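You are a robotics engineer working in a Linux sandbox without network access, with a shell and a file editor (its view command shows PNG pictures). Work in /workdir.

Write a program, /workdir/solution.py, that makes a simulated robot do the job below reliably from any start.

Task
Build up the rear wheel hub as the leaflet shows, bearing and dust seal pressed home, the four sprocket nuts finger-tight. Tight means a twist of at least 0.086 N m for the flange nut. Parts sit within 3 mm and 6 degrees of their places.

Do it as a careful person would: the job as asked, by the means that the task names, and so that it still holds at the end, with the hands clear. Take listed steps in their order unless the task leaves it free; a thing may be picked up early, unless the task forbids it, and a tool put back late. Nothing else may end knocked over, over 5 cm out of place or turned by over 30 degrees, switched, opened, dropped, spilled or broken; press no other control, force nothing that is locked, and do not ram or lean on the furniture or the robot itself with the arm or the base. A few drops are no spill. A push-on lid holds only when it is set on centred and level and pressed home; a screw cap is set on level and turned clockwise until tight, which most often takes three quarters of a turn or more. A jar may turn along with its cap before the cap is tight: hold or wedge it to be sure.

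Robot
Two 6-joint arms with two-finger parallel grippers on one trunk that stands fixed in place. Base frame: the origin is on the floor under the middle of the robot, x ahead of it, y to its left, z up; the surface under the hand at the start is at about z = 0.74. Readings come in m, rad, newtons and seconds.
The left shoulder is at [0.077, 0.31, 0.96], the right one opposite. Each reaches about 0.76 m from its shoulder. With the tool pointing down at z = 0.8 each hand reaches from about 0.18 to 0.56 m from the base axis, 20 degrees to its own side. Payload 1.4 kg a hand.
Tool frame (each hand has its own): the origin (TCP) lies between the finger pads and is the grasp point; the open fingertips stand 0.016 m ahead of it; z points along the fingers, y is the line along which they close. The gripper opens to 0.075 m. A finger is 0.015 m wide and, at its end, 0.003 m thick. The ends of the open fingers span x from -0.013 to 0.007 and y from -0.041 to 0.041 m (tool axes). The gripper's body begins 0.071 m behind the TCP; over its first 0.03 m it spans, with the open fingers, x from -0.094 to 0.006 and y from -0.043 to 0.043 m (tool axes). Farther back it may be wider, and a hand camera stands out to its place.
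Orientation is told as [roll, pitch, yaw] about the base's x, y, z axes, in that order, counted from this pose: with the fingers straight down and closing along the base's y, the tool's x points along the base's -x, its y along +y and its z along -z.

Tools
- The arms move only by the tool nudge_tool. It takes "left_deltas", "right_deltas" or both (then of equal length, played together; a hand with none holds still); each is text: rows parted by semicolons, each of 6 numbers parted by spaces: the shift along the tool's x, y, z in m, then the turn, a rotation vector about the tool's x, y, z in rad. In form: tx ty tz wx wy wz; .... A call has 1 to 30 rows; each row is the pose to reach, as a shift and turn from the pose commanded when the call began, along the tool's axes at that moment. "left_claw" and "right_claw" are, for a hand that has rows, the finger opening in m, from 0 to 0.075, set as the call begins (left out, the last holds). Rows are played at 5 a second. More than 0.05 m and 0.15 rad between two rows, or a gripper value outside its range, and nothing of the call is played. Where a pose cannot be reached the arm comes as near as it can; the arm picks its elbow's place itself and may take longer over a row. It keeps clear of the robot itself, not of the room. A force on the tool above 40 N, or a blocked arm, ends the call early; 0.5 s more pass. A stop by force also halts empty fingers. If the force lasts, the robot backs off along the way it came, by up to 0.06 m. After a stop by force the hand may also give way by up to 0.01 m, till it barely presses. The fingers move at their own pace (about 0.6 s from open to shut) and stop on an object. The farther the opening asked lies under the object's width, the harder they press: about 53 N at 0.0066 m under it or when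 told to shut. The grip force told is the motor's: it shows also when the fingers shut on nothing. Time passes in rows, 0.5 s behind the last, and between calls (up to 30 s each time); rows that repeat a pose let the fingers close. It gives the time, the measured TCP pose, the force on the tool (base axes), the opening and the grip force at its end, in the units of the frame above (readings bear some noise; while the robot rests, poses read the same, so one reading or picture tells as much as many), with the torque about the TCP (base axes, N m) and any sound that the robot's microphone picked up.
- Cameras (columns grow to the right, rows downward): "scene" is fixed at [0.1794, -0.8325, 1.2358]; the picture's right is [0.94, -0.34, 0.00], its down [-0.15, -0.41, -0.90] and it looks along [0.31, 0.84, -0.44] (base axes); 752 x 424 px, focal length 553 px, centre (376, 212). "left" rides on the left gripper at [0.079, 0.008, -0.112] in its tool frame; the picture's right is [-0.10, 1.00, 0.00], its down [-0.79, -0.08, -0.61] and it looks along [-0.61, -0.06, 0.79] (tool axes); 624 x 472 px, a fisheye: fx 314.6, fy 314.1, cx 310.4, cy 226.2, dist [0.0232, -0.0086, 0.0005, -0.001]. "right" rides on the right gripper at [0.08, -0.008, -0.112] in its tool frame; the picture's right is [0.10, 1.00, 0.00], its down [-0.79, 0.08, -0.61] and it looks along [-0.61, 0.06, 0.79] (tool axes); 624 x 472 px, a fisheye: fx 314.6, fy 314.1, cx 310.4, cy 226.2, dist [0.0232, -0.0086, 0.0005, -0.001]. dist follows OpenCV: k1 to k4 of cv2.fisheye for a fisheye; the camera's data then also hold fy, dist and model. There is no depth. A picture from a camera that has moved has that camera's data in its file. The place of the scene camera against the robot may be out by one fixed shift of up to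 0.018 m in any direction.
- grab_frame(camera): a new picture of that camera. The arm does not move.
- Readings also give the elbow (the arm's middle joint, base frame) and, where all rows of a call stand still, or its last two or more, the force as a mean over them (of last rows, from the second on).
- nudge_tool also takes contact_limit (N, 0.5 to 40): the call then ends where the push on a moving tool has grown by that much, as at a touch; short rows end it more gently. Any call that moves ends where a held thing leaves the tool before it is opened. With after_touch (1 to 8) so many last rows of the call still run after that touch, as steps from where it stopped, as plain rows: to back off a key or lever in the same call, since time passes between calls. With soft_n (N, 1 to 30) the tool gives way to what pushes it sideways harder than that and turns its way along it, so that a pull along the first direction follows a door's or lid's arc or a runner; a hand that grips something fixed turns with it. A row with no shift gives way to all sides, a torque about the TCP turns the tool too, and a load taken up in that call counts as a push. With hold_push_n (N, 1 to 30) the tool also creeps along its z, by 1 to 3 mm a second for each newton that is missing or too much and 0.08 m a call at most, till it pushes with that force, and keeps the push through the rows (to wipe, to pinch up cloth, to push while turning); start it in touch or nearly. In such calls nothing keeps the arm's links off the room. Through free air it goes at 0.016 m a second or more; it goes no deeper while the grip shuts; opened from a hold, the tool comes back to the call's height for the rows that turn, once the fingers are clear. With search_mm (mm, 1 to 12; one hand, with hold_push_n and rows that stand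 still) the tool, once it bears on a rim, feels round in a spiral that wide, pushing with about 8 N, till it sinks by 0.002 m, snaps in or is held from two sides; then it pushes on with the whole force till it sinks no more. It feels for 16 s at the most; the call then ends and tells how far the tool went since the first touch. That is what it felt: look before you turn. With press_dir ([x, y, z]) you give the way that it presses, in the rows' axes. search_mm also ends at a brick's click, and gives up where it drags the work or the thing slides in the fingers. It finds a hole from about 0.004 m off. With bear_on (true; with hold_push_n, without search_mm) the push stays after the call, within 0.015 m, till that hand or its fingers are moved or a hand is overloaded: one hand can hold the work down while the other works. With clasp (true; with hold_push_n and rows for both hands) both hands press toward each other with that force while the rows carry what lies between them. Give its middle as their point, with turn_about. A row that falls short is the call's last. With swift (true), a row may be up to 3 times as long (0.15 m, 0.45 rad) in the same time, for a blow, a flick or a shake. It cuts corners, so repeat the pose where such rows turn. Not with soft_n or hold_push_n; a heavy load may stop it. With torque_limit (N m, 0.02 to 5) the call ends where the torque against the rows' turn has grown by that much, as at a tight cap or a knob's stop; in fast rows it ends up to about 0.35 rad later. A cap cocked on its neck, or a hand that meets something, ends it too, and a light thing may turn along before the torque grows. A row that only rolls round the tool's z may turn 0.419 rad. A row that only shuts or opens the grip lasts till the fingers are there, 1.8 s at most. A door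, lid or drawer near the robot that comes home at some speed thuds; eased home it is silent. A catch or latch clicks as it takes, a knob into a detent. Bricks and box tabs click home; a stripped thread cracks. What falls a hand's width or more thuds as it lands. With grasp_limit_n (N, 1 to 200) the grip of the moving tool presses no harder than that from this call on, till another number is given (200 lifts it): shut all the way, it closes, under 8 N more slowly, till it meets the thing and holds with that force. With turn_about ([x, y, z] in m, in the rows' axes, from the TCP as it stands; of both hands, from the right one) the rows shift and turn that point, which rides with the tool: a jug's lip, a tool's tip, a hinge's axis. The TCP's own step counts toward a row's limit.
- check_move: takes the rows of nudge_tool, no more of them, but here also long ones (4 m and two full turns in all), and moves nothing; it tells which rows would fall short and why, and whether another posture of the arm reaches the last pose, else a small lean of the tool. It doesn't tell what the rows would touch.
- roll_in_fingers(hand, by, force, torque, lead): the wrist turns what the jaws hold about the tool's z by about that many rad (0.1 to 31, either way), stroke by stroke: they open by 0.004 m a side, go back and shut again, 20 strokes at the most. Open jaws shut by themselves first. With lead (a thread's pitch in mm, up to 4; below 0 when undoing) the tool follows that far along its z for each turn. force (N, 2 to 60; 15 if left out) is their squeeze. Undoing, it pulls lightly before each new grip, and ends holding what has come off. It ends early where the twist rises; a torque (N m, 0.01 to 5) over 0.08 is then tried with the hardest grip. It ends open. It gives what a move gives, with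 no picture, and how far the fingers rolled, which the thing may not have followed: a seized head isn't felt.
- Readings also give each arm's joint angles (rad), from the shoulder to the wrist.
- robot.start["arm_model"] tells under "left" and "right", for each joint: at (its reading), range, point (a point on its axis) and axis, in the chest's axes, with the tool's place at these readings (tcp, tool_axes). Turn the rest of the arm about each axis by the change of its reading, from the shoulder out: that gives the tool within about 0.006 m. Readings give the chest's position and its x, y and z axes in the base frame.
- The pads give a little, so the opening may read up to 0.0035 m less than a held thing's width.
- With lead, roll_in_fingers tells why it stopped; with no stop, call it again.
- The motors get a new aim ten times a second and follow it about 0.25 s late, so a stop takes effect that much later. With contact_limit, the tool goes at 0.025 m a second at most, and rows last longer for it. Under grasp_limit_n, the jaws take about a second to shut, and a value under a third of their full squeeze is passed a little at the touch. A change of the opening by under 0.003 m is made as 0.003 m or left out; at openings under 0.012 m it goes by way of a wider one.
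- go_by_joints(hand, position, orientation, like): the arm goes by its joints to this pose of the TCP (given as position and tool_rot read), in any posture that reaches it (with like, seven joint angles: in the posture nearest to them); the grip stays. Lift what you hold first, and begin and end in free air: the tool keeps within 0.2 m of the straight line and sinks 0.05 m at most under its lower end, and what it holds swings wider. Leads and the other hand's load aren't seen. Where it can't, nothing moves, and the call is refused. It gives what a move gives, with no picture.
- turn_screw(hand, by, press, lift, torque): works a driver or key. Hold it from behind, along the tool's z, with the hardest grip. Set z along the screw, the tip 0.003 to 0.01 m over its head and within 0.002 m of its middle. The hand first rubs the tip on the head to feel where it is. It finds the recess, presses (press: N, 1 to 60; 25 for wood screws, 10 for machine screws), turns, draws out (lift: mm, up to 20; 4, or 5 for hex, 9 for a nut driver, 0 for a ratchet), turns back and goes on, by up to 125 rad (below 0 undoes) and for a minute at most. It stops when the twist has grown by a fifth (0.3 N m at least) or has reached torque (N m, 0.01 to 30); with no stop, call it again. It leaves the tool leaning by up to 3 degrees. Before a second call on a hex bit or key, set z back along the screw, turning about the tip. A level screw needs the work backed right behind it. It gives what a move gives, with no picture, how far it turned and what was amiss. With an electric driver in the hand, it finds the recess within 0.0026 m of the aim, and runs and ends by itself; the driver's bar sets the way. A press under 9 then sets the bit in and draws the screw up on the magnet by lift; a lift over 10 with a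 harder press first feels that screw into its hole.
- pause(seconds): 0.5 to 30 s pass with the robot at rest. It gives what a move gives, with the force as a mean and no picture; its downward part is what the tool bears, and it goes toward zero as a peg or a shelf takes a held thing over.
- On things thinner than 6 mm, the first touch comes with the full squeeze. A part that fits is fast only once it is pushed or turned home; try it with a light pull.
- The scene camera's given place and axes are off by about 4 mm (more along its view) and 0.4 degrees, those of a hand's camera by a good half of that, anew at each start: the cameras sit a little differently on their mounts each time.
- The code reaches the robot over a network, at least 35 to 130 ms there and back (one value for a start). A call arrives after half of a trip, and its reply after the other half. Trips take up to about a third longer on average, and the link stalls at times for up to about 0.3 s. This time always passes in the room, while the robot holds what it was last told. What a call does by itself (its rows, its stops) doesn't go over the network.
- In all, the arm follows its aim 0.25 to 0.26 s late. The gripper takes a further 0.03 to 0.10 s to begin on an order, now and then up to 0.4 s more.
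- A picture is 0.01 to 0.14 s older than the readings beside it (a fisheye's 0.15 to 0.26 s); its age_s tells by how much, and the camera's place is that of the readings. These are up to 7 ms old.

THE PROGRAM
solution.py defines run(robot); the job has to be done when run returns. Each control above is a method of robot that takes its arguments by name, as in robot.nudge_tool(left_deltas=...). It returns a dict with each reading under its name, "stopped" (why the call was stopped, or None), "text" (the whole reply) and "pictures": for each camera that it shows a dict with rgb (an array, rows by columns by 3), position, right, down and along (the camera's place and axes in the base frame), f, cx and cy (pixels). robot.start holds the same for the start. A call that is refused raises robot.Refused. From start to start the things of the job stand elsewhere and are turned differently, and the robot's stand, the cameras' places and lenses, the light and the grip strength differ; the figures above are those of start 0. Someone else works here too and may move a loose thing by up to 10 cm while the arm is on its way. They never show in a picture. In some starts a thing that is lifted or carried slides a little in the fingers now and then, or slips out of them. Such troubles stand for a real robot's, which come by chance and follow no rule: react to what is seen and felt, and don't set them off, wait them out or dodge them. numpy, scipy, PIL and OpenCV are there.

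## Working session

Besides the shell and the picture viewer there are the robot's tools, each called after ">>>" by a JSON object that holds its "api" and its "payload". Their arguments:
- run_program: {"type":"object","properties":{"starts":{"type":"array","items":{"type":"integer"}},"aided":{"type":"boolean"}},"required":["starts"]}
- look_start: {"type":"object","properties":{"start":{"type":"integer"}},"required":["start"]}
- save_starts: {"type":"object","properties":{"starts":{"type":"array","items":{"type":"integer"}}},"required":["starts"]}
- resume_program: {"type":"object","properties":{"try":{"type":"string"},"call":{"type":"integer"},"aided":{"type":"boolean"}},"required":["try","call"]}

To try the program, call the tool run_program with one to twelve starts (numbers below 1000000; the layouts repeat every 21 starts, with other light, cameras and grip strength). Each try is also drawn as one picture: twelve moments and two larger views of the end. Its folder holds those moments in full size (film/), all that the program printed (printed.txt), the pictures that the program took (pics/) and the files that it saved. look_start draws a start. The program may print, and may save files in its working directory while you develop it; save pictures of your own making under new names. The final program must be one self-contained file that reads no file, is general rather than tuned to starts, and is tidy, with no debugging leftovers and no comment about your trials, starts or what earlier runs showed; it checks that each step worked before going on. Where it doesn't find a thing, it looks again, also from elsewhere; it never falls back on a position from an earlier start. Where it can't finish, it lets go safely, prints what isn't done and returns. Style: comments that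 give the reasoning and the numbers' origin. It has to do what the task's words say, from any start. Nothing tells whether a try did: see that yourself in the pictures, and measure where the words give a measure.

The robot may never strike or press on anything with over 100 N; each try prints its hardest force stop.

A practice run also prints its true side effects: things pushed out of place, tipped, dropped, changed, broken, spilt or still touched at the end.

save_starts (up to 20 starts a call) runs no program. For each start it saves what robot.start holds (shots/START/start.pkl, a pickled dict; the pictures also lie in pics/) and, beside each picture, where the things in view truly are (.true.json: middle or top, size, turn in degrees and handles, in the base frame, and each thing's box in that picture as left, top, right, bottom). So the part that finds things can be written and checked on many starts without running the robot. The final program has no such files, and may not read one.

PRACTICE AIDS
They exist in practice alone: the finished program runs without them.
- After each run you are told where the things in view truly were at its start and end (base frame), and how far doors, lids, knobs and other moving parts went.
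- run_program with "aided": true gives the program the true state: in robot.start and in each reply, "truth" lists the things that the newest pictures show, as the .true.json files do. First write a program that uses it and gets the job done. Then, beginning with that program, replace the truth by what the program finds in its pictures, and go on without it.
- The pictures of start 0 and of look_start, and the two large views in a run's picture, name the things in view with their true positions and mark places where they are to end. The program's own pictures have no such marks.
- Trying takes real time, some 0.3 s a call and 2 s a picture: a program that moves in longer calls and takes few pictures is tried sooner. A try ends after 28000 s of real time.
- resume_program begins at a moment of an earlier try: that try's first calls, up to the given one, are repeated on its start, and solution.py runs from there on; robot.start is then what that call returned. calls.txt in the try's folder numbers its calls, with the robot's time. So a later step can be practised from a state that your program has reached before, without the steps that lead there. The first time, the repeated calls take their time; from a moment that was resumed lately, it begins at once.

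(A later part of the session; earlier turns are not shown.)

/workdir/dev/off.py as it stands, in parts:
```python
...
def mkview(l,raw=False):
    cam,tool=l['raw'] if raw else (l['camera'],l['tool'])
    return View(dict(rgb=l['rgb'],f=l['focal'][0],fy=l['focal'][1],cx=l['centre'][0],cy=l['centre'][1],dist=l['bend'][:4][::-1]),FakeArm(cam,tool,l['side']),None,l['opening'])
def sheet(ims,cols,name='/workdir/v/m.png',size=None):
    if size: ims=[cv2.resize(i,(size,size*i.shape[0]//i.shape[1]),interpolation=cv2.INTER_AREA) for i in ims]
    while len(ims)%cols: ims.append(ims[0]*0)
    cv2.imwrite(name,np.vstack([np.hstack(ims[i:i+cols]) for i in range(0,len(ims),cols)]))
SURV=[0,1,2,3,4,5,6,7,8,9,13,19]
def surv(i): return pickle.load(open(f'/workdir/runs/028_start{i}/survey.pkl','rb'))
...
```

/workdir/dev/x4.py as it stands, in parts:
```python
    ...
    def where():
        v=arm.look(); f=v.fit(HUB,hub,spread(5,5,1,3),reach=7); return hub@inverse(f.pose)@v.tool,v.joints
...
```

```bash
cd /workdir; for i in 6 7 8 9 10 11 12 13; do echo "# x$i"; cat dev/x$i.py; done; cat mont.py crop.py
```

```text
# x6
def run(robot):
    R,arms,S=restore(robot,'/workdir/runs/014_start19/pressed.pkl'); arm=arms[0]; hub,D=S['hub'],S['D']
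    T=lambda n:[shift(*D)@truth_pose(t) for t in S['truth'] if n in t['name']]
    free=[0,1,2,3]; others=[]
    for P in sorted(T('damper'),key=lambda P:P[0,3]):
        places=[turn(z=np.pi/4+k*np.pi/2) for k in free]
        if P[0,3]>.7:
            spot=upright((.38,.27,TABLE)); grip,trim,k,pl=fetch(R,arm,D,'damper',P,DAMPER,DG,.031,[spot@turn(z=a) for a in (0,1.5,3,4.5)],roundp=False)
            trim=over(arm,grip,pl,.83); step(arm,shift(z=.004)@pl@inverse(grip)); step(arm,shift(z=-.003)@pl@inverse(grip)); arm.play([arm.aim]*4,.045); lift(arm,.85); P=pl
        grip,trim,k,pl=fetch(R,arm,D,'damper',P,DAMPER,DG,.031,[hub@p@shift(z=.05) for p in places],roundp=False); place=places[k]; free.pop(k)
        trim=over(arm,grip,hub@place); oth=[(DAMPER,hub@o) for o in others]
        grip,hub,trim=align(arm,DAMPER,grip,hub,place@shift(z=.066),trim,roundp=False,others=oth)
        step(arm,shift(z=-.014)@arm.pose(),pace=.003); sense(arm,DAMPER,grip,hub,oth,tag='down'); push(arm,(0,0,-3)); sense(arm,DAMPER,grip,hub,oth,tag='down'); push(arm,(0,0,0))
        arm.play([arm.aim]*4,.038); lift(arm,.86); arm.look(); print([(t['centre'],t['yaw'],t['tilt']) for t in R.seen if length(np.array(t['centre'][:2])-hub[:2,3])<.07]); others.append(place@shift(z=.038))
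    park(arm); save(R,arms,'dampers',hub=hub,truth=S['truth'],D=D)
# x7
def run(robot):
    R,arms,S=restore(robot,'/workdir/runs/014_start19/pressed.pkl'); arm=arms[0]; hub,D=S['hub'],S['D']; R.n=386
    arm.readings.update(R.pause(seconds=.5)); anchor(arm)
    T=lambda n:[shift(*D)@truth_pose(t) for t in S['truth'] if n in t['name']]
    P=max(T('damper'),key=lambda P:P[0,3]); spot=upright((.38,.27,TABLE))
    grip,trim,k,pl=fetch(R,arm,D,'damper',P,DAMPER,DG2,.030,[spot@turn(z=a) for a in np.arange(0,6.2,.5)],roundp=False); note(arm)
    trim=over(arm,grip,pl,.83); step(arm,shift(z=.004)@pl@inverse(grip)); step(arm,shift(z=-.003)@pl@inverse(grip)); arm.play([arm.aim]*4,.045); lift(arm,.85); P=pl
    oth=[(DAMPER,hub@turn(z=np.pi/4+k*np.pi/2)@shift(z=.038)) for k in (0,1,3)]+[(BEARING,hub@shift(z=.05))]; place=turn(z=np.pi/4+np.pi)
    grip,trim,k,pl=fetch(R,arm,D,'damper',P,DAMPER,[((x,y,.017),a) for (x,y,z),a in DG],.030,[hub@place@shift(z=.05)],roundp=False)
    trim=over(arm,grip,hub@place)
    grip,hub,trim=align(arm,DAMPER,grip,hub,place@shift(z=.066),trim,roundp=False,others=oth)
    step(arm,shift(z=-.02)@arm.pose(),pace=.003); sense(arm,DAMPER,grip,hub,oth,tag='down'); push(arm,(0,0,-3)); sense(arm,DAMPER,grip,hub,oth,tag='down'); push(arm,(0,0,0))
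    arm.play([arm.aim]*4,.038); lift(arm,.86); arm.look(); inhub(R,hub)
    park(arm); save(R,arms,'dampers',hub=hub,truth=S['truth'],D=D)
# x8
def run(robot):
    R,arms,S=restore(robot,'/workdir/runs/014_start19/pressed.pkl'); arm=arms[0]; hub,D=S['hub'],S['D']; R.n=386
    arm.readings.update(R.pause(seconds=.5)); anchor(arm); park(arm); arm=arms[1]
    T=lambda n:[shift(*D)@truth_pose(t) for t in S['truth'] if n in t['name']]
    P=T('carrier')[0]; az=lambda P:heading(P[:3,3]-SHOULDERS[arm.side])
    arm.go(look_pose(arm,P[:3,3],.25,az(P),0),rest=4); v=arm.look(); f=v.fit(CARRIER,v.slide(CARRIER,P,30),spread(10,2,.5,5),reach=7); P=upright((*f.pose[:2,3],TABLE),yaw_of(f.pose)); print('carrier',f.match,f.pose[:3,3])
    yaw=yaw_of(P)+np.pi/2*np.round((az(P)-yaw_of(P))/(np.pi/2)); P=upright(P[:3,3],yaw)
    grip,trim=pick(arm,CARRIER,P,(0,0,.027),0,.05,.0516,roundp=False,gap=.014)
    place=min((turn(z=k*np.pi/2) for k in range(4)),key=lambda p:abs(wrapped(yaw_of(hub@p)-az(hub)))); print('yaw',yaw_of(hub@place),az(hub))
    oth=[(DAMPER,hub@turn(z=np.pi/4+k*np.pi/2)@shift(z=.038)) for k in (0,1,3)]+[(BEARING,hub@shift(z=.05))]
    lift(arm,.88); note(arm,'lifted'); print('sag',((arm.aim-arm.joints())*1e3).round(0)); trim=over(arm,grip,hub@place,.88)
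    grip,hub,trim=align(arm,CARRIER,grip,hub,place@shift(z=.066),trim,roundp=False,others=oth)
    save(R,arms,'carrier',hub=hub,truth=S['truth'],D=D,grip=grip,place=place,trim=trim)
    for k in range(2): step(arm,shift(z=-.013)@arm.pose(),pace=.003); sense(arm,CARRIER,grip,hub,oth,tag='down')
    push(arm,(0,0,-4)); sense(arm,CARRIER,grip,hub,oth,tag='down'); push(arm,(0,0,0))
    arm.play([arm.aim]*4,.064); lift(arm,.88); arm.look(); inhub(R,hub)
    save(R,arms,'carried',hub=hub,truth=S['truth'],D=D,place=place)
    P=T('sprocket')[1]; arm.go(look_pose(arm,P[:3,3],.25,az(P),.4),rest=4); v=arm.look(); f=v.fit(SPROCKET,v.slide(SPROCKET,P,30),spread(10,2,.5,5),reach=7); print('sprocket',f.match,f.pose[:3,3],yaw_of(f.pose)); draw(v,[(SPROCKET,f.pose)],'spr.png')
# x9
def run(robot):
    R,arms,S=restore(robot,'/workdir/runs/019_start19/carried.pkl'); arm=arms[1]; hub,D=S['hub'],S['D']; car=hub@S['place']@shift(z=.0455)
    az=lambda P:heading(P[:3,3]-SHOULDERS[arm.side]); P=upright((.5896,-.2376,.749),-1.2409); best=None
    for a in np.arange(0,6.28,.1):
      for f in (-1,1):
        for lean in (.1,.2,.3,.4,.5):
          for k in range(4):
            point=(.0495*np.cos(a),.0495*np.sin(a),.0005+.006*np.sin(lean)); yaw=a+f*np.pi/2; pl=turn(z=k*np.pi/2)
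            G,H=[tipframe(apply(Q,point),yaw+yaw_of(Q),lean) for Q in (P,car@pl@shift(z=.05))]
            if abs(wrapped(yaw+yaw_of(P)-az(P)))>1.2: continue
            sl=min(arm.slack(G),arm.slack(H),arm.slack(shift(z=.13)@G),arm.slack(shift(z=.04)@H)); sc=min(sl,.3)-lean-.1*abs(arm.solve(H)[5])
            if sl>.1 and (best is None or sc>best[0]): best=(sc,point,yaw,lean,pl)
    _,point,yaw,lean,pl=best; print(point,yaw,lean)
    grip,trim=pick(arm,SPROCKET,P,point,yaw,lean,.047,roundp=False,gap=.014,z0=.749)
    lift(arm,.88); note(arm,'lifted'); print('sag',((arm.aim-arm.joints())*1e3).round(0)); trim=over(arm,grip,car@pl,.88); oth=[(HUB,hub)]
    grip,car,trim=align(arm,SPROCKET,grip,car,pl@shift(z=.046),trim,roundp=False,others=oth,bshape=CARRIER,doubt=spread(2,3,3,3))
    save(R,arms,'sprocket',hub=hub,truth=S['truth'],D=D,grip=grip,car=car,trim=trim)
    step(arm,shift(z=-.012)@arm.pose(),pace=.003); sense(arm,SPROCKET,grip,car,oth,tag='down',bshape=CARRIER)
    push(arm,(0,0,-2)); sense(arm,SPROCKET,grip,car,oth,tag='down',bshape=CARRIER)
    arm.play([arm.aim]*4,.056); lift(arm,.88); arm.look(); inhub(R,hub)
    save(R,arms,'sprocketed',hub=hub,truth=S['truth'],D=D,car=car)
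# x10
def nut(R,arm,tag,near):
    arm.look(); t=truth_of(R,'nut',near); r=arm.readings
    print(tag,'#%d'%R.n,t and (t['centre'],t['foot_top_z'][0],t['yaw'],t['tilt']),'tipz %.1f'%((apply(arm.pose(),(0,0,.016))[2]-TABLE)*1e3),'F',r['right_force'],'T',r['right_wrist_torque'],'w',arm.opening(),'lag6 %.0f'%((arm.aim-arm.joints())[5]*1e3),extra(r))
def run(robot):
    R,arms,S=restore(robot,'/workdir/runs/021_start19/sprocketed.pkl'); arm=arms[1]; hub,D,car=S['hub'],S['D'],S['car']
    T=lambda n:[shift(*D)@truth_pose(t) for t in S['truth'] if n in t['name']]
    az=lambda P:heading(P[:3,3]-SHOULDERS[arm.side]); P=T('nut')[0]
    arm.go(look_pose(arm,P[:3,3],.2,az(P),0),rest=4); v=arm.look(); f=v.fit(NUT,v.slide(NUT,P,30),spread(5,2,.5,10)); print('nut',f.match,f.pose[:3,3]); P=on_ray(v,upright(f.pose[:3,3],yaw_of(f.pose)),TABLE)
    P=P@turn(z=np.pi/3*np.round((az(P)-yaw_of(P)-np.pi/2)/(np.pi/3)))
    grip,trim=pick(arm,NUT,P,(0,0,.004),np.pi/2,0,.013,roundp=False,gap=.014)
    stud=min((shift(x*MM,y*MM) for x,y in STUDS),key=lambda s:length((car@s)[:2,3]-SHOULDERS['right'][:2]))
    place=stud@turn(z=az(car@stud)+1.0-np.pi/2-yaw_of(car)); oth=[(SPROCKET,car@shift(z=.0245))]
    trim=over(arm,grip,car@place,.87)
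    grip,car,trim=align(arm,NUT,grip,car,place@shift(z=.045),trim,others=oth,bshape=CARRIER,doubt=spread(1,1,.5,3))
    save(R,arms,'nut',hub=hub,truth=S['truth'],D=D,grip=grip,car=car,trim=trim,stud=stud)
    step(arm,shift(z=-.012)@arm.pose(),pace=.002); nut(R,arm,'down',car@stud); push(arm,(0,0,-3)); nut(R,arm,'push',car@stud)
    save(R,arms,'nutdown',hub=hub,truth=S['truth'],D=D,grip=grip,car=car,trim=trim,stud=stud)
    A=arm.pose(); lag=arm.aim-arm.joints()
    for k in range(4):
        arm.play([arm.solve(A@turn(z=.5*k+.125*j))+lag for j in (1,2,3,4,4)]); nut(R,arm,'turn',car@stud)
# x11
def run(robot):
    R,arms,S=restore(robot,'/workdir/runs/022_start19/nutdown.pkl'); arm=arms[1]; hub,D,car,stud=S['hub'],S['D'],S['car'],S['stud']
    A=arm.pose(); lag=arm.aim-arm.joints(); lag[5]=0; N=15; W=2*np.pi/3
    for k in range(14):
        P=lambda s:arm.solve(A@turn(z=W*s)@shift(z=(k+s)*1.25*MM/3*0))+lag
        arm.play([arm.aim]*(3 if k else 0)+[P(j/N) for j in range(1,N+1)]+[P(1)],0); nut(R,arm,'t%.0f'%arm.readings['time'],car@stud)
        arm.play([arm.aim]*2+[P(j/N) for j in range(N-1,-1,-1)]+[P(0)],.022)
    nut(R,arm,'end',car@stud); inhub(R,hub); save(R,arms,'turned',hub=hub,truth=S['truth'],D=D,car=car,stud=stud,A=A,lag=lag)
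# x12
def run(robot):
    R,arms,S=restore(robot,'/workdir/runs/024_start19/turned.pkl'); arm=arms[1]; hub,D,car,stud=S['hub'],S['D'],S['car'],S['stud']
    A=shift(-.003,.002,-.004)@S['A']@turn(z=0); N=15; W=2*np.pi/3; lag=np.zeros(6)
    arm.go(shift(z=.02)@A,.024); arrive(arm,A,lag); lag=arm.solve(A)-arm.joints(); print(lag); lag[:]=0
    P=lambda s:arm.solve(A@turn(z=W*s))+lag
    for k in range(9):
        s=arm.play([arm.aim]*3+[P(j/N) for j in range(1,N+1)]+[P(1)],0,torque_limit=.15); nut(R,arm,'t%.0f q6 %.2f'%(arm.readings['time'],arm.joints()[5]),car@stud)
        if s: break
        arm.play([arm.aim]*2+[P(j/N) for j in range(N-1,-1,-1)]+[P(0)],.022)
    inhub(R,hub); save(R,arms,'tight',hub=hub,truth=S['truth'],D=D,car=car,stud=stud,A=A,lag=lag)
    B=arm.pose()
    for k in range(1,9):
        arm.play([arm.solve(B@turn(z=.05*k))]*3); nut(R,arm,'more',car@stud); print('   hub',truth_of(R,'hub')['yaw'],arm.readings['right_wrist_torque'])
# x13
def far(R,arm,shape,P,z,width,spot,**o):
    az=lambda P:heading(P[:3,3]-SHOULDERS[arm.side])
    arm.go(look_pose(arm,P[:3,3],.24,az(P),.6),rest=4); v=arm.look(); f=v.fit(shape,v.slide(shape,P,30),spread(10,1,.3,5)); P=on_ray(v,upright(f.pose[:3,3]),TABLE); print('far',f.match,f.pose[:3,3],P[:3,3])
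    for lean in np.arange(0,1,.04):
        G=tipframe(apply(P,(0,0,z+.006*np.sin(lean))),az(P),lean)
        if arm.slack(G)>.12: break
    back=lambda G,d:shift(z=d*.6)@G@shift(z=-d); print('lean',lean,arm.slack(G))
    arm.go(back(G,.05),claw=width+.02); arrive(arm,back(G,.012),np.zeros(6)); trim=arm.aim-arm.joints(); arrive(arm,G,trim,.008); note(arm,'at',G)
    v=arm.look(); f=v.fit(shape,P,spread(3,1.5,.5,5)); print('  see',(offset(P,f.pose)*1e3)[:3].round(1),f.match); draw(v,[(shape,f.pose)],'far_%d.png'%R.n,half=100)
    arm.play([arm.aim]*8,0,**o); note(arm,'held'); grip=inverse(arm.pose())@P; step(arm,back(arm.pose(),.05))
    H=tipframe(apply(spot,(0,0,z+.006*np.sin(lean))),az(spot),lean); arm.go(shift(z=.07)@H,pace=.025); step(arm,shift(z=.004)@H); step(arm,shift(z=-.002)@H); note(arm,'put',H); arm.play([arm.aim]*4,width+.02); lift(arm,.85)
    return spot
def run(robot):
    R,arms,S=restore(robot,'/workdir/runs/025_start19/tight.pkl'); arm=arms[1]; hub,D,car=S['hub'],S['D'],S['car']
    R.n=559; arm.readings.update(R.pause(seconds=.5)); arm=arms[0]; anchor(arm)
    T=lambda n:[shift(*D)@truth_pose(t) for t in S['truth'] if n in t['name']]; az=lambda P:heading(P[:3,3]-SHOULDERS[arm.side])
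    P=upright((.412,.2,TABLE))
    arm.go(look_pose(arm,car[:3,3],.22,az(car),.3),rest=4); v=arm.look(); oth=[(SPROCKET,car@shift(z=.0245))]; f=v.fit(CARRIER,v.slide(CARRIER,car,20,oth),spread(5,2,.5,5),oth,reach=7); car=f.pose; print('car',f.match,car[:3,3]); oth=[(SPROCKET,car@shift(z=.0245))]
    grip,trim=pick(arm,SEAL,P,(-.016*np.sin(az(P)),.016*np.cos(az(P)),.003),az(P),.1,.008,gap=.012,grasp_limit_n=12)
    Q=upright(car[:3,3],az(car)-az(P)); trim=over(arm,grip,Q,.87)
    grip,car,trim=align(arm,SEAL,grip,car,shift(z=.042),trim,others=oth,bshape=CARRIER,doubt=spread(1,1,1,3))
    step(arm,shift(z=-.012)@arm.pose(),pace=.003); sense(arm,SEAL,grip,car,oth,tag='down',bshape=CARRIER); push(arm,(0,0,-3)); sense(arm,SEAL,grip,car,oth,tag='down',bshape=CARRIER); push(arm,(0,0,0))
    arm.play([arm.aim]*4,.015); lift(arm,.87); arm.look(); inhub(R,hub)
    save(R,arms,'seal',hub=hub,truth=S['truth'],D=D,car=car)
    press(arm,apply(car,(0,0,.040)),(5,10,15,20,25,30,35),.027,lean=.05); v=arm.look(); inhub(R,hub); draw(v,[(SEAL,car@shift(z=.029),[(CARRIER,car)])],'sealed.png')
    save(R,arms,'sealed',hub=hub,truth=S['truth'],D=D,car=car); oth+=[(SEAL,car@shift(z=.029))]
    P=far(R,arm,COLLAR,T('collar')[0],.008,.023,upright((.42,.2,TABLE)),grasp_limit_n=200)
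    grip,trim=pick(arm,COLLAR,P,(0,0,.012),az(P),.1,.023); trim=over(arm,grip,Q,.88)
    grip,car,trim=align(arm,COLLAR,grip,car,shift(z=.042),trim,others=oth,bshape=CARRIER,doubt=spread(1,1,1,3))
    step(arm,shift(z=-.017)@arm.pose(),pace=.003); sense(arm,COLLAR,grip,car,oth,tag='down',bshape=CARRIER); push(arm,(0,0,-4)); sense(arm,COLLAR,grip,car,oth,tag='down',bshape=CARRIER); push(arm,(0,0,0))
    arm.play([arm.aim]*4,.032); lift(arm,.88); arm.look(); inhub(R,hub); park(arm); save(R,arms,'collar',hub=hub,truth=S['truth'],D=D,car=car)
import sys,cv2,numpy as np
# usage: mont.py out cols scale files...
out,cols,sc=sys.argv[1],int(sys.argv[2]),float(sys.argv[3]); fs=sys.argv[4:]
ims=[]
for f in fs:
    im=cv2.imread(f); im=cv2.resize(im,None,fx=sc,fy=sc,interpolation=cv2.INTER_AREA if sc<1 else cv2.INTER_CUBIC)
    cv2.putText(im,f.split('/')[-1][:-4],(5,15),0,0.5,(0,255,255),1); ims.append(im)
H=max(i.shape[0] for i in ims); W=max(i.shape[1] for i in ims)
rows=(len(ims)+cols-1)//cols
M=np.zeros((H*rows,W*cols,3),np.uint8)
for k,im in enumerate(ims): M[k//cols*H:k//cols*H+im.shape[0],k%cols*W:k%cols*W+im.shape[1]]=im
cv2.imwrite(out,M)
import sys,cv2,numpy as np
# crop.py out cols scale file:x0,y0,x1,y1 ...
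out,cols,sc=sys.argv[1],int(sys.argv[2]),float(sys.argv[3]); ims=[]
for a in sys.argv[4:]:
    f,b=a.split(':'); x0,y0,x1,y1=map(int,b.split(','))
    im=cv2.resize(cv2.imread(f)[y0:y1,x0:x1],None,fx=sc,fy=sc,interpolation=cv2.INTER_CUBIC); ims.append(im)
H=max(i.shape[0] for i in ims); W=max(i.shape[1] for i in ims); rows=(len(ims)+cols-1)//cols
M=np.zeros((H*rows,W*cols,3),np.uint8)
for k,im in enumerate(ims): M[k//cols*H:k//cols*H+im.shape[0],k%cols*W:k%cols*W+im.shape[1]]=im
cv2.imwrite(out,M)
```

View /workdir/start0/pics/000_scene.png

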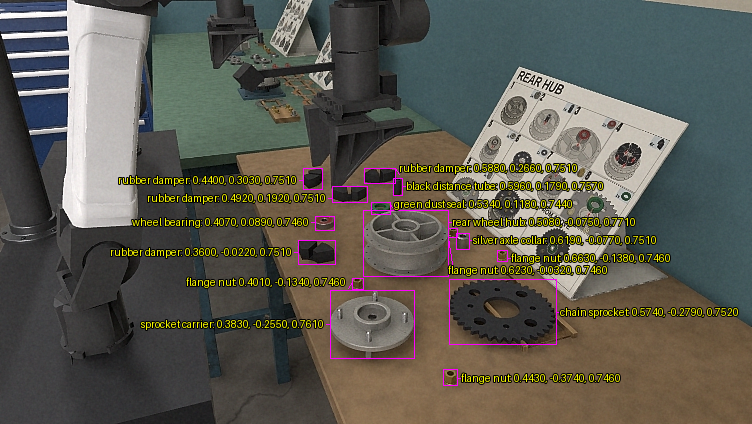

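```bash
cd /workdir; cat dev/plotlay.py; ls v | head -50; python - <<'E'
import json,glob
t=json.load(open(glob.glob('shots/0/pics/*scene.true.json')[0]))
print(type(t)); 
for x in (t if isinstance(t,list) else t.get('things',t)): print(x)
E
```

```text
from cal import *
ims=[]
for i in range(20):
    s=pickle.load(open(f'/workdir/shots/{i}/start.pkl','rb')); p=s['pictures']['scene']
    S=330; xs=np.arange(.95,0,-1/S); ys=np.arange(.65,-.65,-1/S); X=np.stack(np.broadcast_arrays(xs[:,None],ys[None],.74),-1)
    C=(X-p['position'])@camR(p); uv=proj(p,C).astype(np.float32); uv[C[...,2]<.05]=-1
    im=cv2.remap(p['rgb'][...,::-1].copy(),uv[...,0],uv[...,1],cv2.INTER_LINEAR)
    px=lambda c:(int((.65-c[1])*S),int((.95-c[0])*S))
    for h in BASE:
        cv2.circle(im,px(BASE[h]),int(.45*S),(255,255,255),1,cv2.LINE_AA); cv2.circle(im,px(BASE[h]),int(.58*S),(160,160,160),1,cv2.LINE_AA)
    col=dict(hub=(255,255,255),tube=(255,0,255),damper=(255,128,0),carrier=(200,200,0),chain=(0,128,255),collar=(255,200,200),bearing=(0,0,255),seal=(0,255,0),nut=(0,255,255))
    for t in alltruth(i):
        for k,c in col.items():
            if k in t['name']: cv2.circle(im,px(t['centre']),int(max(t['size'][:2])/2*S),c,1,cv2.LINE_AA); break
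    cv2.putText(im,str(i),(5,20),0,.7,(0,255,255),2); ims.append(im[:int(.8*S)])
cv2.imwrite('/workdir/v/m.png',np.vstack([np.hstack(ims[i:i+4]) for i in range(0,20,4)]))
arm.pkl
arm2.pkl
l.png
layouts.png
leaf0.png
m.png
m2.png
sc0.png
sc12.png
sc18.png
sc6.png
<class 'dict'>
{'name': 'rear wheel hub', 'centre': [0.508, -0.075, 0.771], 'size': [0.144, 0.144, 0.062], 'yaw': -90.0, 'tilt': 0, 'foot_top_z': [0.74, 0.802], 'box': [363, 210, 448, 276]}
{'name': 'black distance tube', 'centre': [0.596, 0.179, 0.757], 'size': [0.019, 0.018, 0.034], 'yaw': 103.0, 'tilt': 0, 'foot_top_z': [0.74, 0.774], 'box': [393, 178, 402, 195]}
{'name': 'rubber damper', 'centre': [0.36, -0.022, 0.751], 'size': [0.035, 0.074, 0.022], 'yaw': 45.0, 'tilt': 0, 'foot_top_z': [0.74, 0.762], 'box': [298, 240, 335, 264]}
{'name': 'rubber damper', 'centre': [0.44, 0.303, 0.751], 'size': [0.035, 0.074, 0.022], 'yaw': -37.0, 'tilt': 0, 'foot_top_z': [0.74, 0.762], 'box': [303, 168, 322, 189]}
{'name': 'rubber damper', 'centre': [0.588, 0.266, 0.751], 'size': [0.035, 0.074, 0.022], 'yaw': -96.0, 'tilt': 0, 'foot_top_z': [0.74, 0.762], 'box': [364, 168, 395, 183]}
{'name': 'rubber damper', 'centre': [0.492, 0.192, 0.751], 'size': [0.035, 0.074, 0.022], 'yaw': 77.0, 'tilt': 0, 'foot_top_z': [0.74, 0.762], 'box': [332, 186, 367, 202]}
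{'name': 'sprocket carrier', 'centre': [0.383, -0.255, 0.761], 'size': [0.116, 0.116, 0.041], 'yaw': -160.0, 'tilt': 0, 'foot_top_z': [0.74, 0.781], 'box': [330, 290, 414, 358]}
{'name': 'chain sprocket', 'centre': [0.574, -0.279, 0.752], 'size': [0.148, 0.148, 0.006], 'yaw': -68.0, 'tilt': 0, 'foot_top_z': [0.749, 0.755], 'box': [449, 279, 556, 344]}
{'name': 'silver axle collar', 'centre': [0.619, -0.077, 0.751], 'size': [0.023, 0.023, 0.022], 'yaw': 1.0, 'tilt': 0, 'foot_top_z': [0.74, 0.762], 'box': [456, 233, 469, 249]}
{'name': 'wheel bearing', 'centre': [0.407, 0.089, 0.746], 'size': [0.037, 0.037, 0.012], 'yaw': 108.0, 'tilt': 0, 'foot_top_z': [0.74, 0.752], 'box': [315, 216, 334, 230]}
{'name': 'green dust seal', 'centre': [0.534, 0.118, 0.744], 'size': [0.039, 0.039, 0.008], 'yaw': -27.0, 'tilt': 0, 'foot_top_z': [0.74, 0.748], 'box': [371, 202, 390, 214]}
{'name': 'flange nut', 'centre': [0.623, -0.032, 0.746], 'size': [0.017, 0.017, 0.012], 'yaw': 98.0, 'tilt': 0, 'foot_top_z': [0.74, 0.752], 'box': [448, 228, 457, 237]}
{'name': 'flange nut', 'centre': [0.401, -0.134, 0.746], 'size': [0.017, 0.017, 0.012], 'yaw': 1.0, 'tilt': 0, 'foot_top_z': [0.74, 0.752], 'box': [352, 278, 363, 289]}
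{'name': 'flange nut', 'centre': [0.663, -0.138, 0.746], 'size': [0.017, 0.017, 0.012], 'yaw': 136.0, 'tilt': 0, 'foot_top_z': [0.74, 0.752], 'box': [497, 250, 507, 261]}
{'name': 'flange nut', 'centre': [0.443, -0.374, 0.746], 'size': [0.017, 0.017, 0.012], 'yaw': -75.0, 'tilt': 0, 'foot_top_z': [0.74, 0.752], 'box': [443, 369, 457, 385]}
```

```bash
cd /workdir/dev; python plotlay.py; python -c "
import cv2; print(cv2.imread('/workdir/v/m.png').shape)"
```

```text
(1320, 1716, 3)
```

View /workdir/v/m.png

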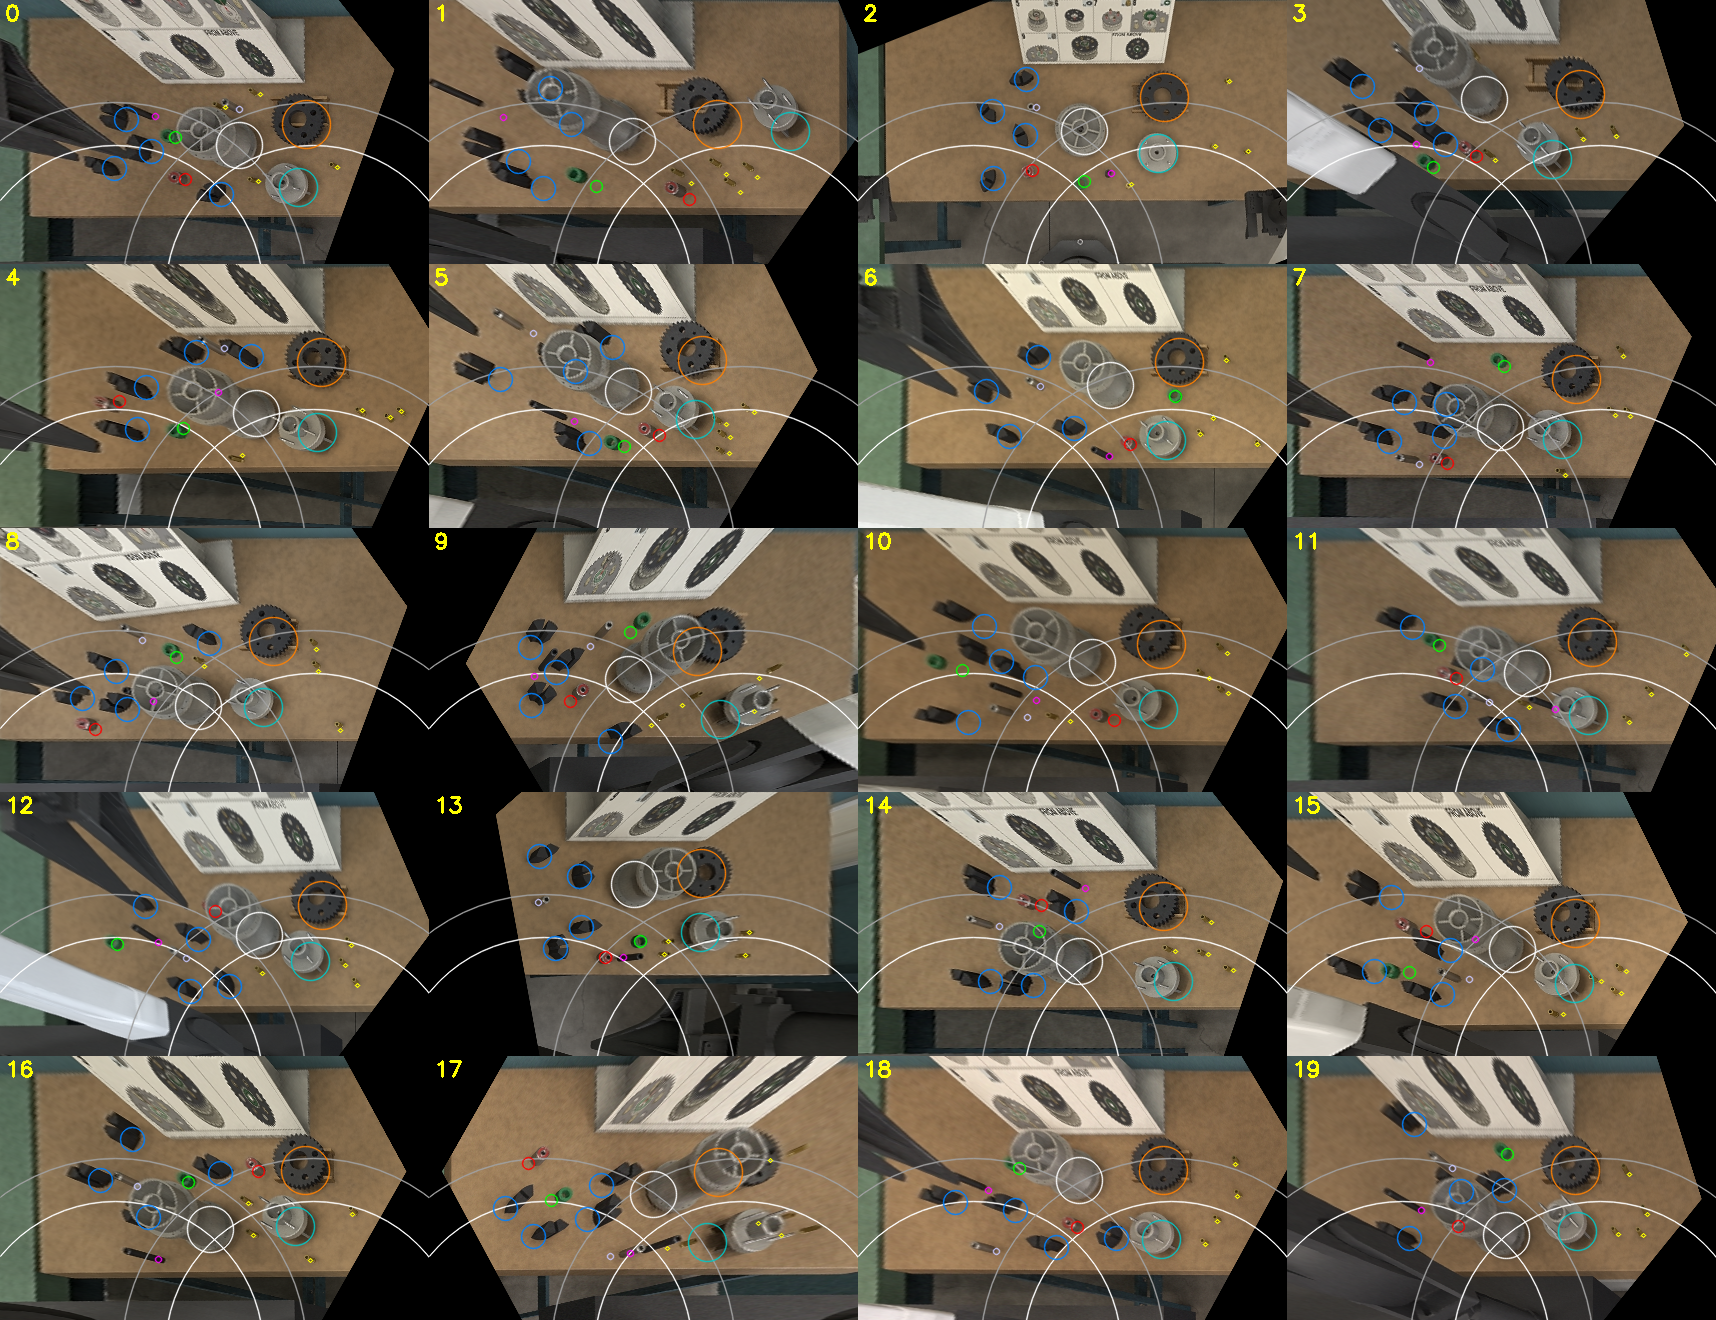

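```bash
cd /workdir
python - <<'E'
import pickle
s=pickle.load(open('shots/0/start.pkl','rb'))
print([j['range'] for j in s['arm_model']['left']['joints']] if 'joints' in s['arm_model']['left'] else s['arm_model']['left'])
print(s.keys())
E
cat > dev/t_col.py <<'E'
from off import *
def classes(v):
    tone=np.log(v.image+4); tone=np.dstack([tone[...,0]-tone[...,1],tone[...,2]-tone[...,1],tone[...,1]])
    warm=np.where(tone[...,2]>3.5,tone[...,0]-tone[...,1],0)
    ref=np.median(tone[warm>.75*np.percentile(warm,85)],axis=0)
    red,blue,light=np.moveaxis(tone-ref,-1,0)
    neutral=(blue-red>.22)&(red>-.45)
    return ref,dict(wood=(abs(red)<.07)&(abs(blue)<.09),black=neutral&(light<-.25),grey=neutral&(light>-.45),brass=(blue<-.11)&(red>-.3),red=red>.35,green=red<-.45)
ims=[]
pal=dict(wood=(60,110,160),grey=(220,220,220),black=(120,0,0),brass=(0,255,255),red=(0,0,255),green=(0,255,0))
for i,k in((0,3),(1,8),(3,7),(5,9),(13,8),(19,3)):
    v=mkview(surv(i)['views'][k]); ref,c=classes(v); o=np.zeros_like(v.rgb)
    for n in pal: o[c[n]]=pal[n]
    ims+=[v.rgb[...,::-1],o]
sheet(ims,4,size=450)
for i in SURV:
    r=np.array([classes(mkview(l))[0] for l in surv(i)['views']]); print(i,r[::5].round(2).ravel(),np.ptp(r[[0,2,3,4,5]],axis=0).round(2),np.ptp(r[[1,6,7,8,9]],axis=0).round(2))
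E
cd dev; python t_col.py
```

```text
{'at': [-0.52814, 0.08221, 0.0, 1.64323, 1.409, 1.59279, -0.52639], 'range': [[-2.58309, 3.01942], [-1.53589, 2.05949], [0.0, 0.0], [0.03491, 3.05433], [-1.53589, 1.53589], [0.03491, 3.10669], [-2.05949, 2.05949]], 'point': [[0.06, 0.3, -0.0409], [0.0773, 0.3101, 0.0], [0.0773, 0.3101, 0.0], [0.096, 0.321, 0.2631], [0.3131, 0.4476, 0.2847], [0.3477, 0.4678, 0.211], [0.3134, 0.4487, 0.1754]], 'axis': [[0.0, 0.0, -1.0], [-0.5039, 0.8638, 0.0], [0.0, 0.0, 0.0], [-0.5039, 0.8638, 0.0], [-0.5039, 0.8638, 0.0], [0.8637, 0.5039, 0.0072], [0.0048, -0.0226, 0.9997]], 'slides': [False, False, False, False, False, False, False], 'tcp': [0.2687, 0.4516, 0.0446], 'tool_axes': [[-1.0, -0.0019, 0.0048], [-0.0018, 0.9997, 0.0226], [-0.0048, 0.0226, -0.9997]]}
dict_keys(['stopped', 'text', 'time', 'left_position', 'left_tool_rot', 'left_force', 'left_wrist_torque', 'left_grip_width', 'left_grip_force', 'left_joint angles', 'left_elbow', 'right_position', 'right_tool_rot', 'right_force', 'right_wrist_torque', 'right_grip_width', 'right_grip_force', 'right_joint angles', 'right_elbow', 'chest position', 'chest axes', 'pictures', 'arm_model'])
0 [ 0.17 -0.27  4.76  0.17 -0.27  4.62] [0.   0.01 0.15] [0.   0.01 0.13]
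1 [ 0.3  -0.36  4.75  0.3  -0.36  4.64] [0.   0.01 0.11] [0.01 0.01 0.18]
2 [ 0.17 -0.3   4.6   0.17 -0.29  4.55] [0.   0.01 0.09] [0.   0.01 0.24]
3 [ 0.15 -0.26  4.63  0.15 -0.26  4.48] [0.   0.   0.15] [0.   0.   0.09]
4 [ 0.21 -0.36  4.77  0.2  -0.35  4.81] [0.   0.01 0.14] [0.   0.01 0.11]
5 [ 0.14 -0.27  4.81  0.15 -0.27  4.82] [0.   0.01 0.13] [0.01 0.01 0.04]
6 [ 0.18 -0.33  4.88  0.18 -0.32  4.89] [0.   0.01 0.14] [0.   0.01 0.07]
7 [ 0.2  -0.27  4.8   0.2  -0.27  4.86] [0.01 0.01 0.16] [0.01 0.01 0.12]
8 [ 0.16 -0.23  4.74  0.16 -0.23  4.7 ] [0.01 0.01 0.11] [0.01 0.01 0.21]
9 [ 0.17 -0.29  4.79  0.17 -0.28  4.79] [0.   0.02 0.14] [0.   0.01 0.21]
13 [ 0.15 -0.31  4.73  0.15 -0.31  4.59] [0.   0.01 0.14] [0.   0.01 0.16]
19 [ 0.06 -0.21  4.69  0.06 -0.21  4.71] [0.   0.01 0.11] [0.   0.02 0.15]
```

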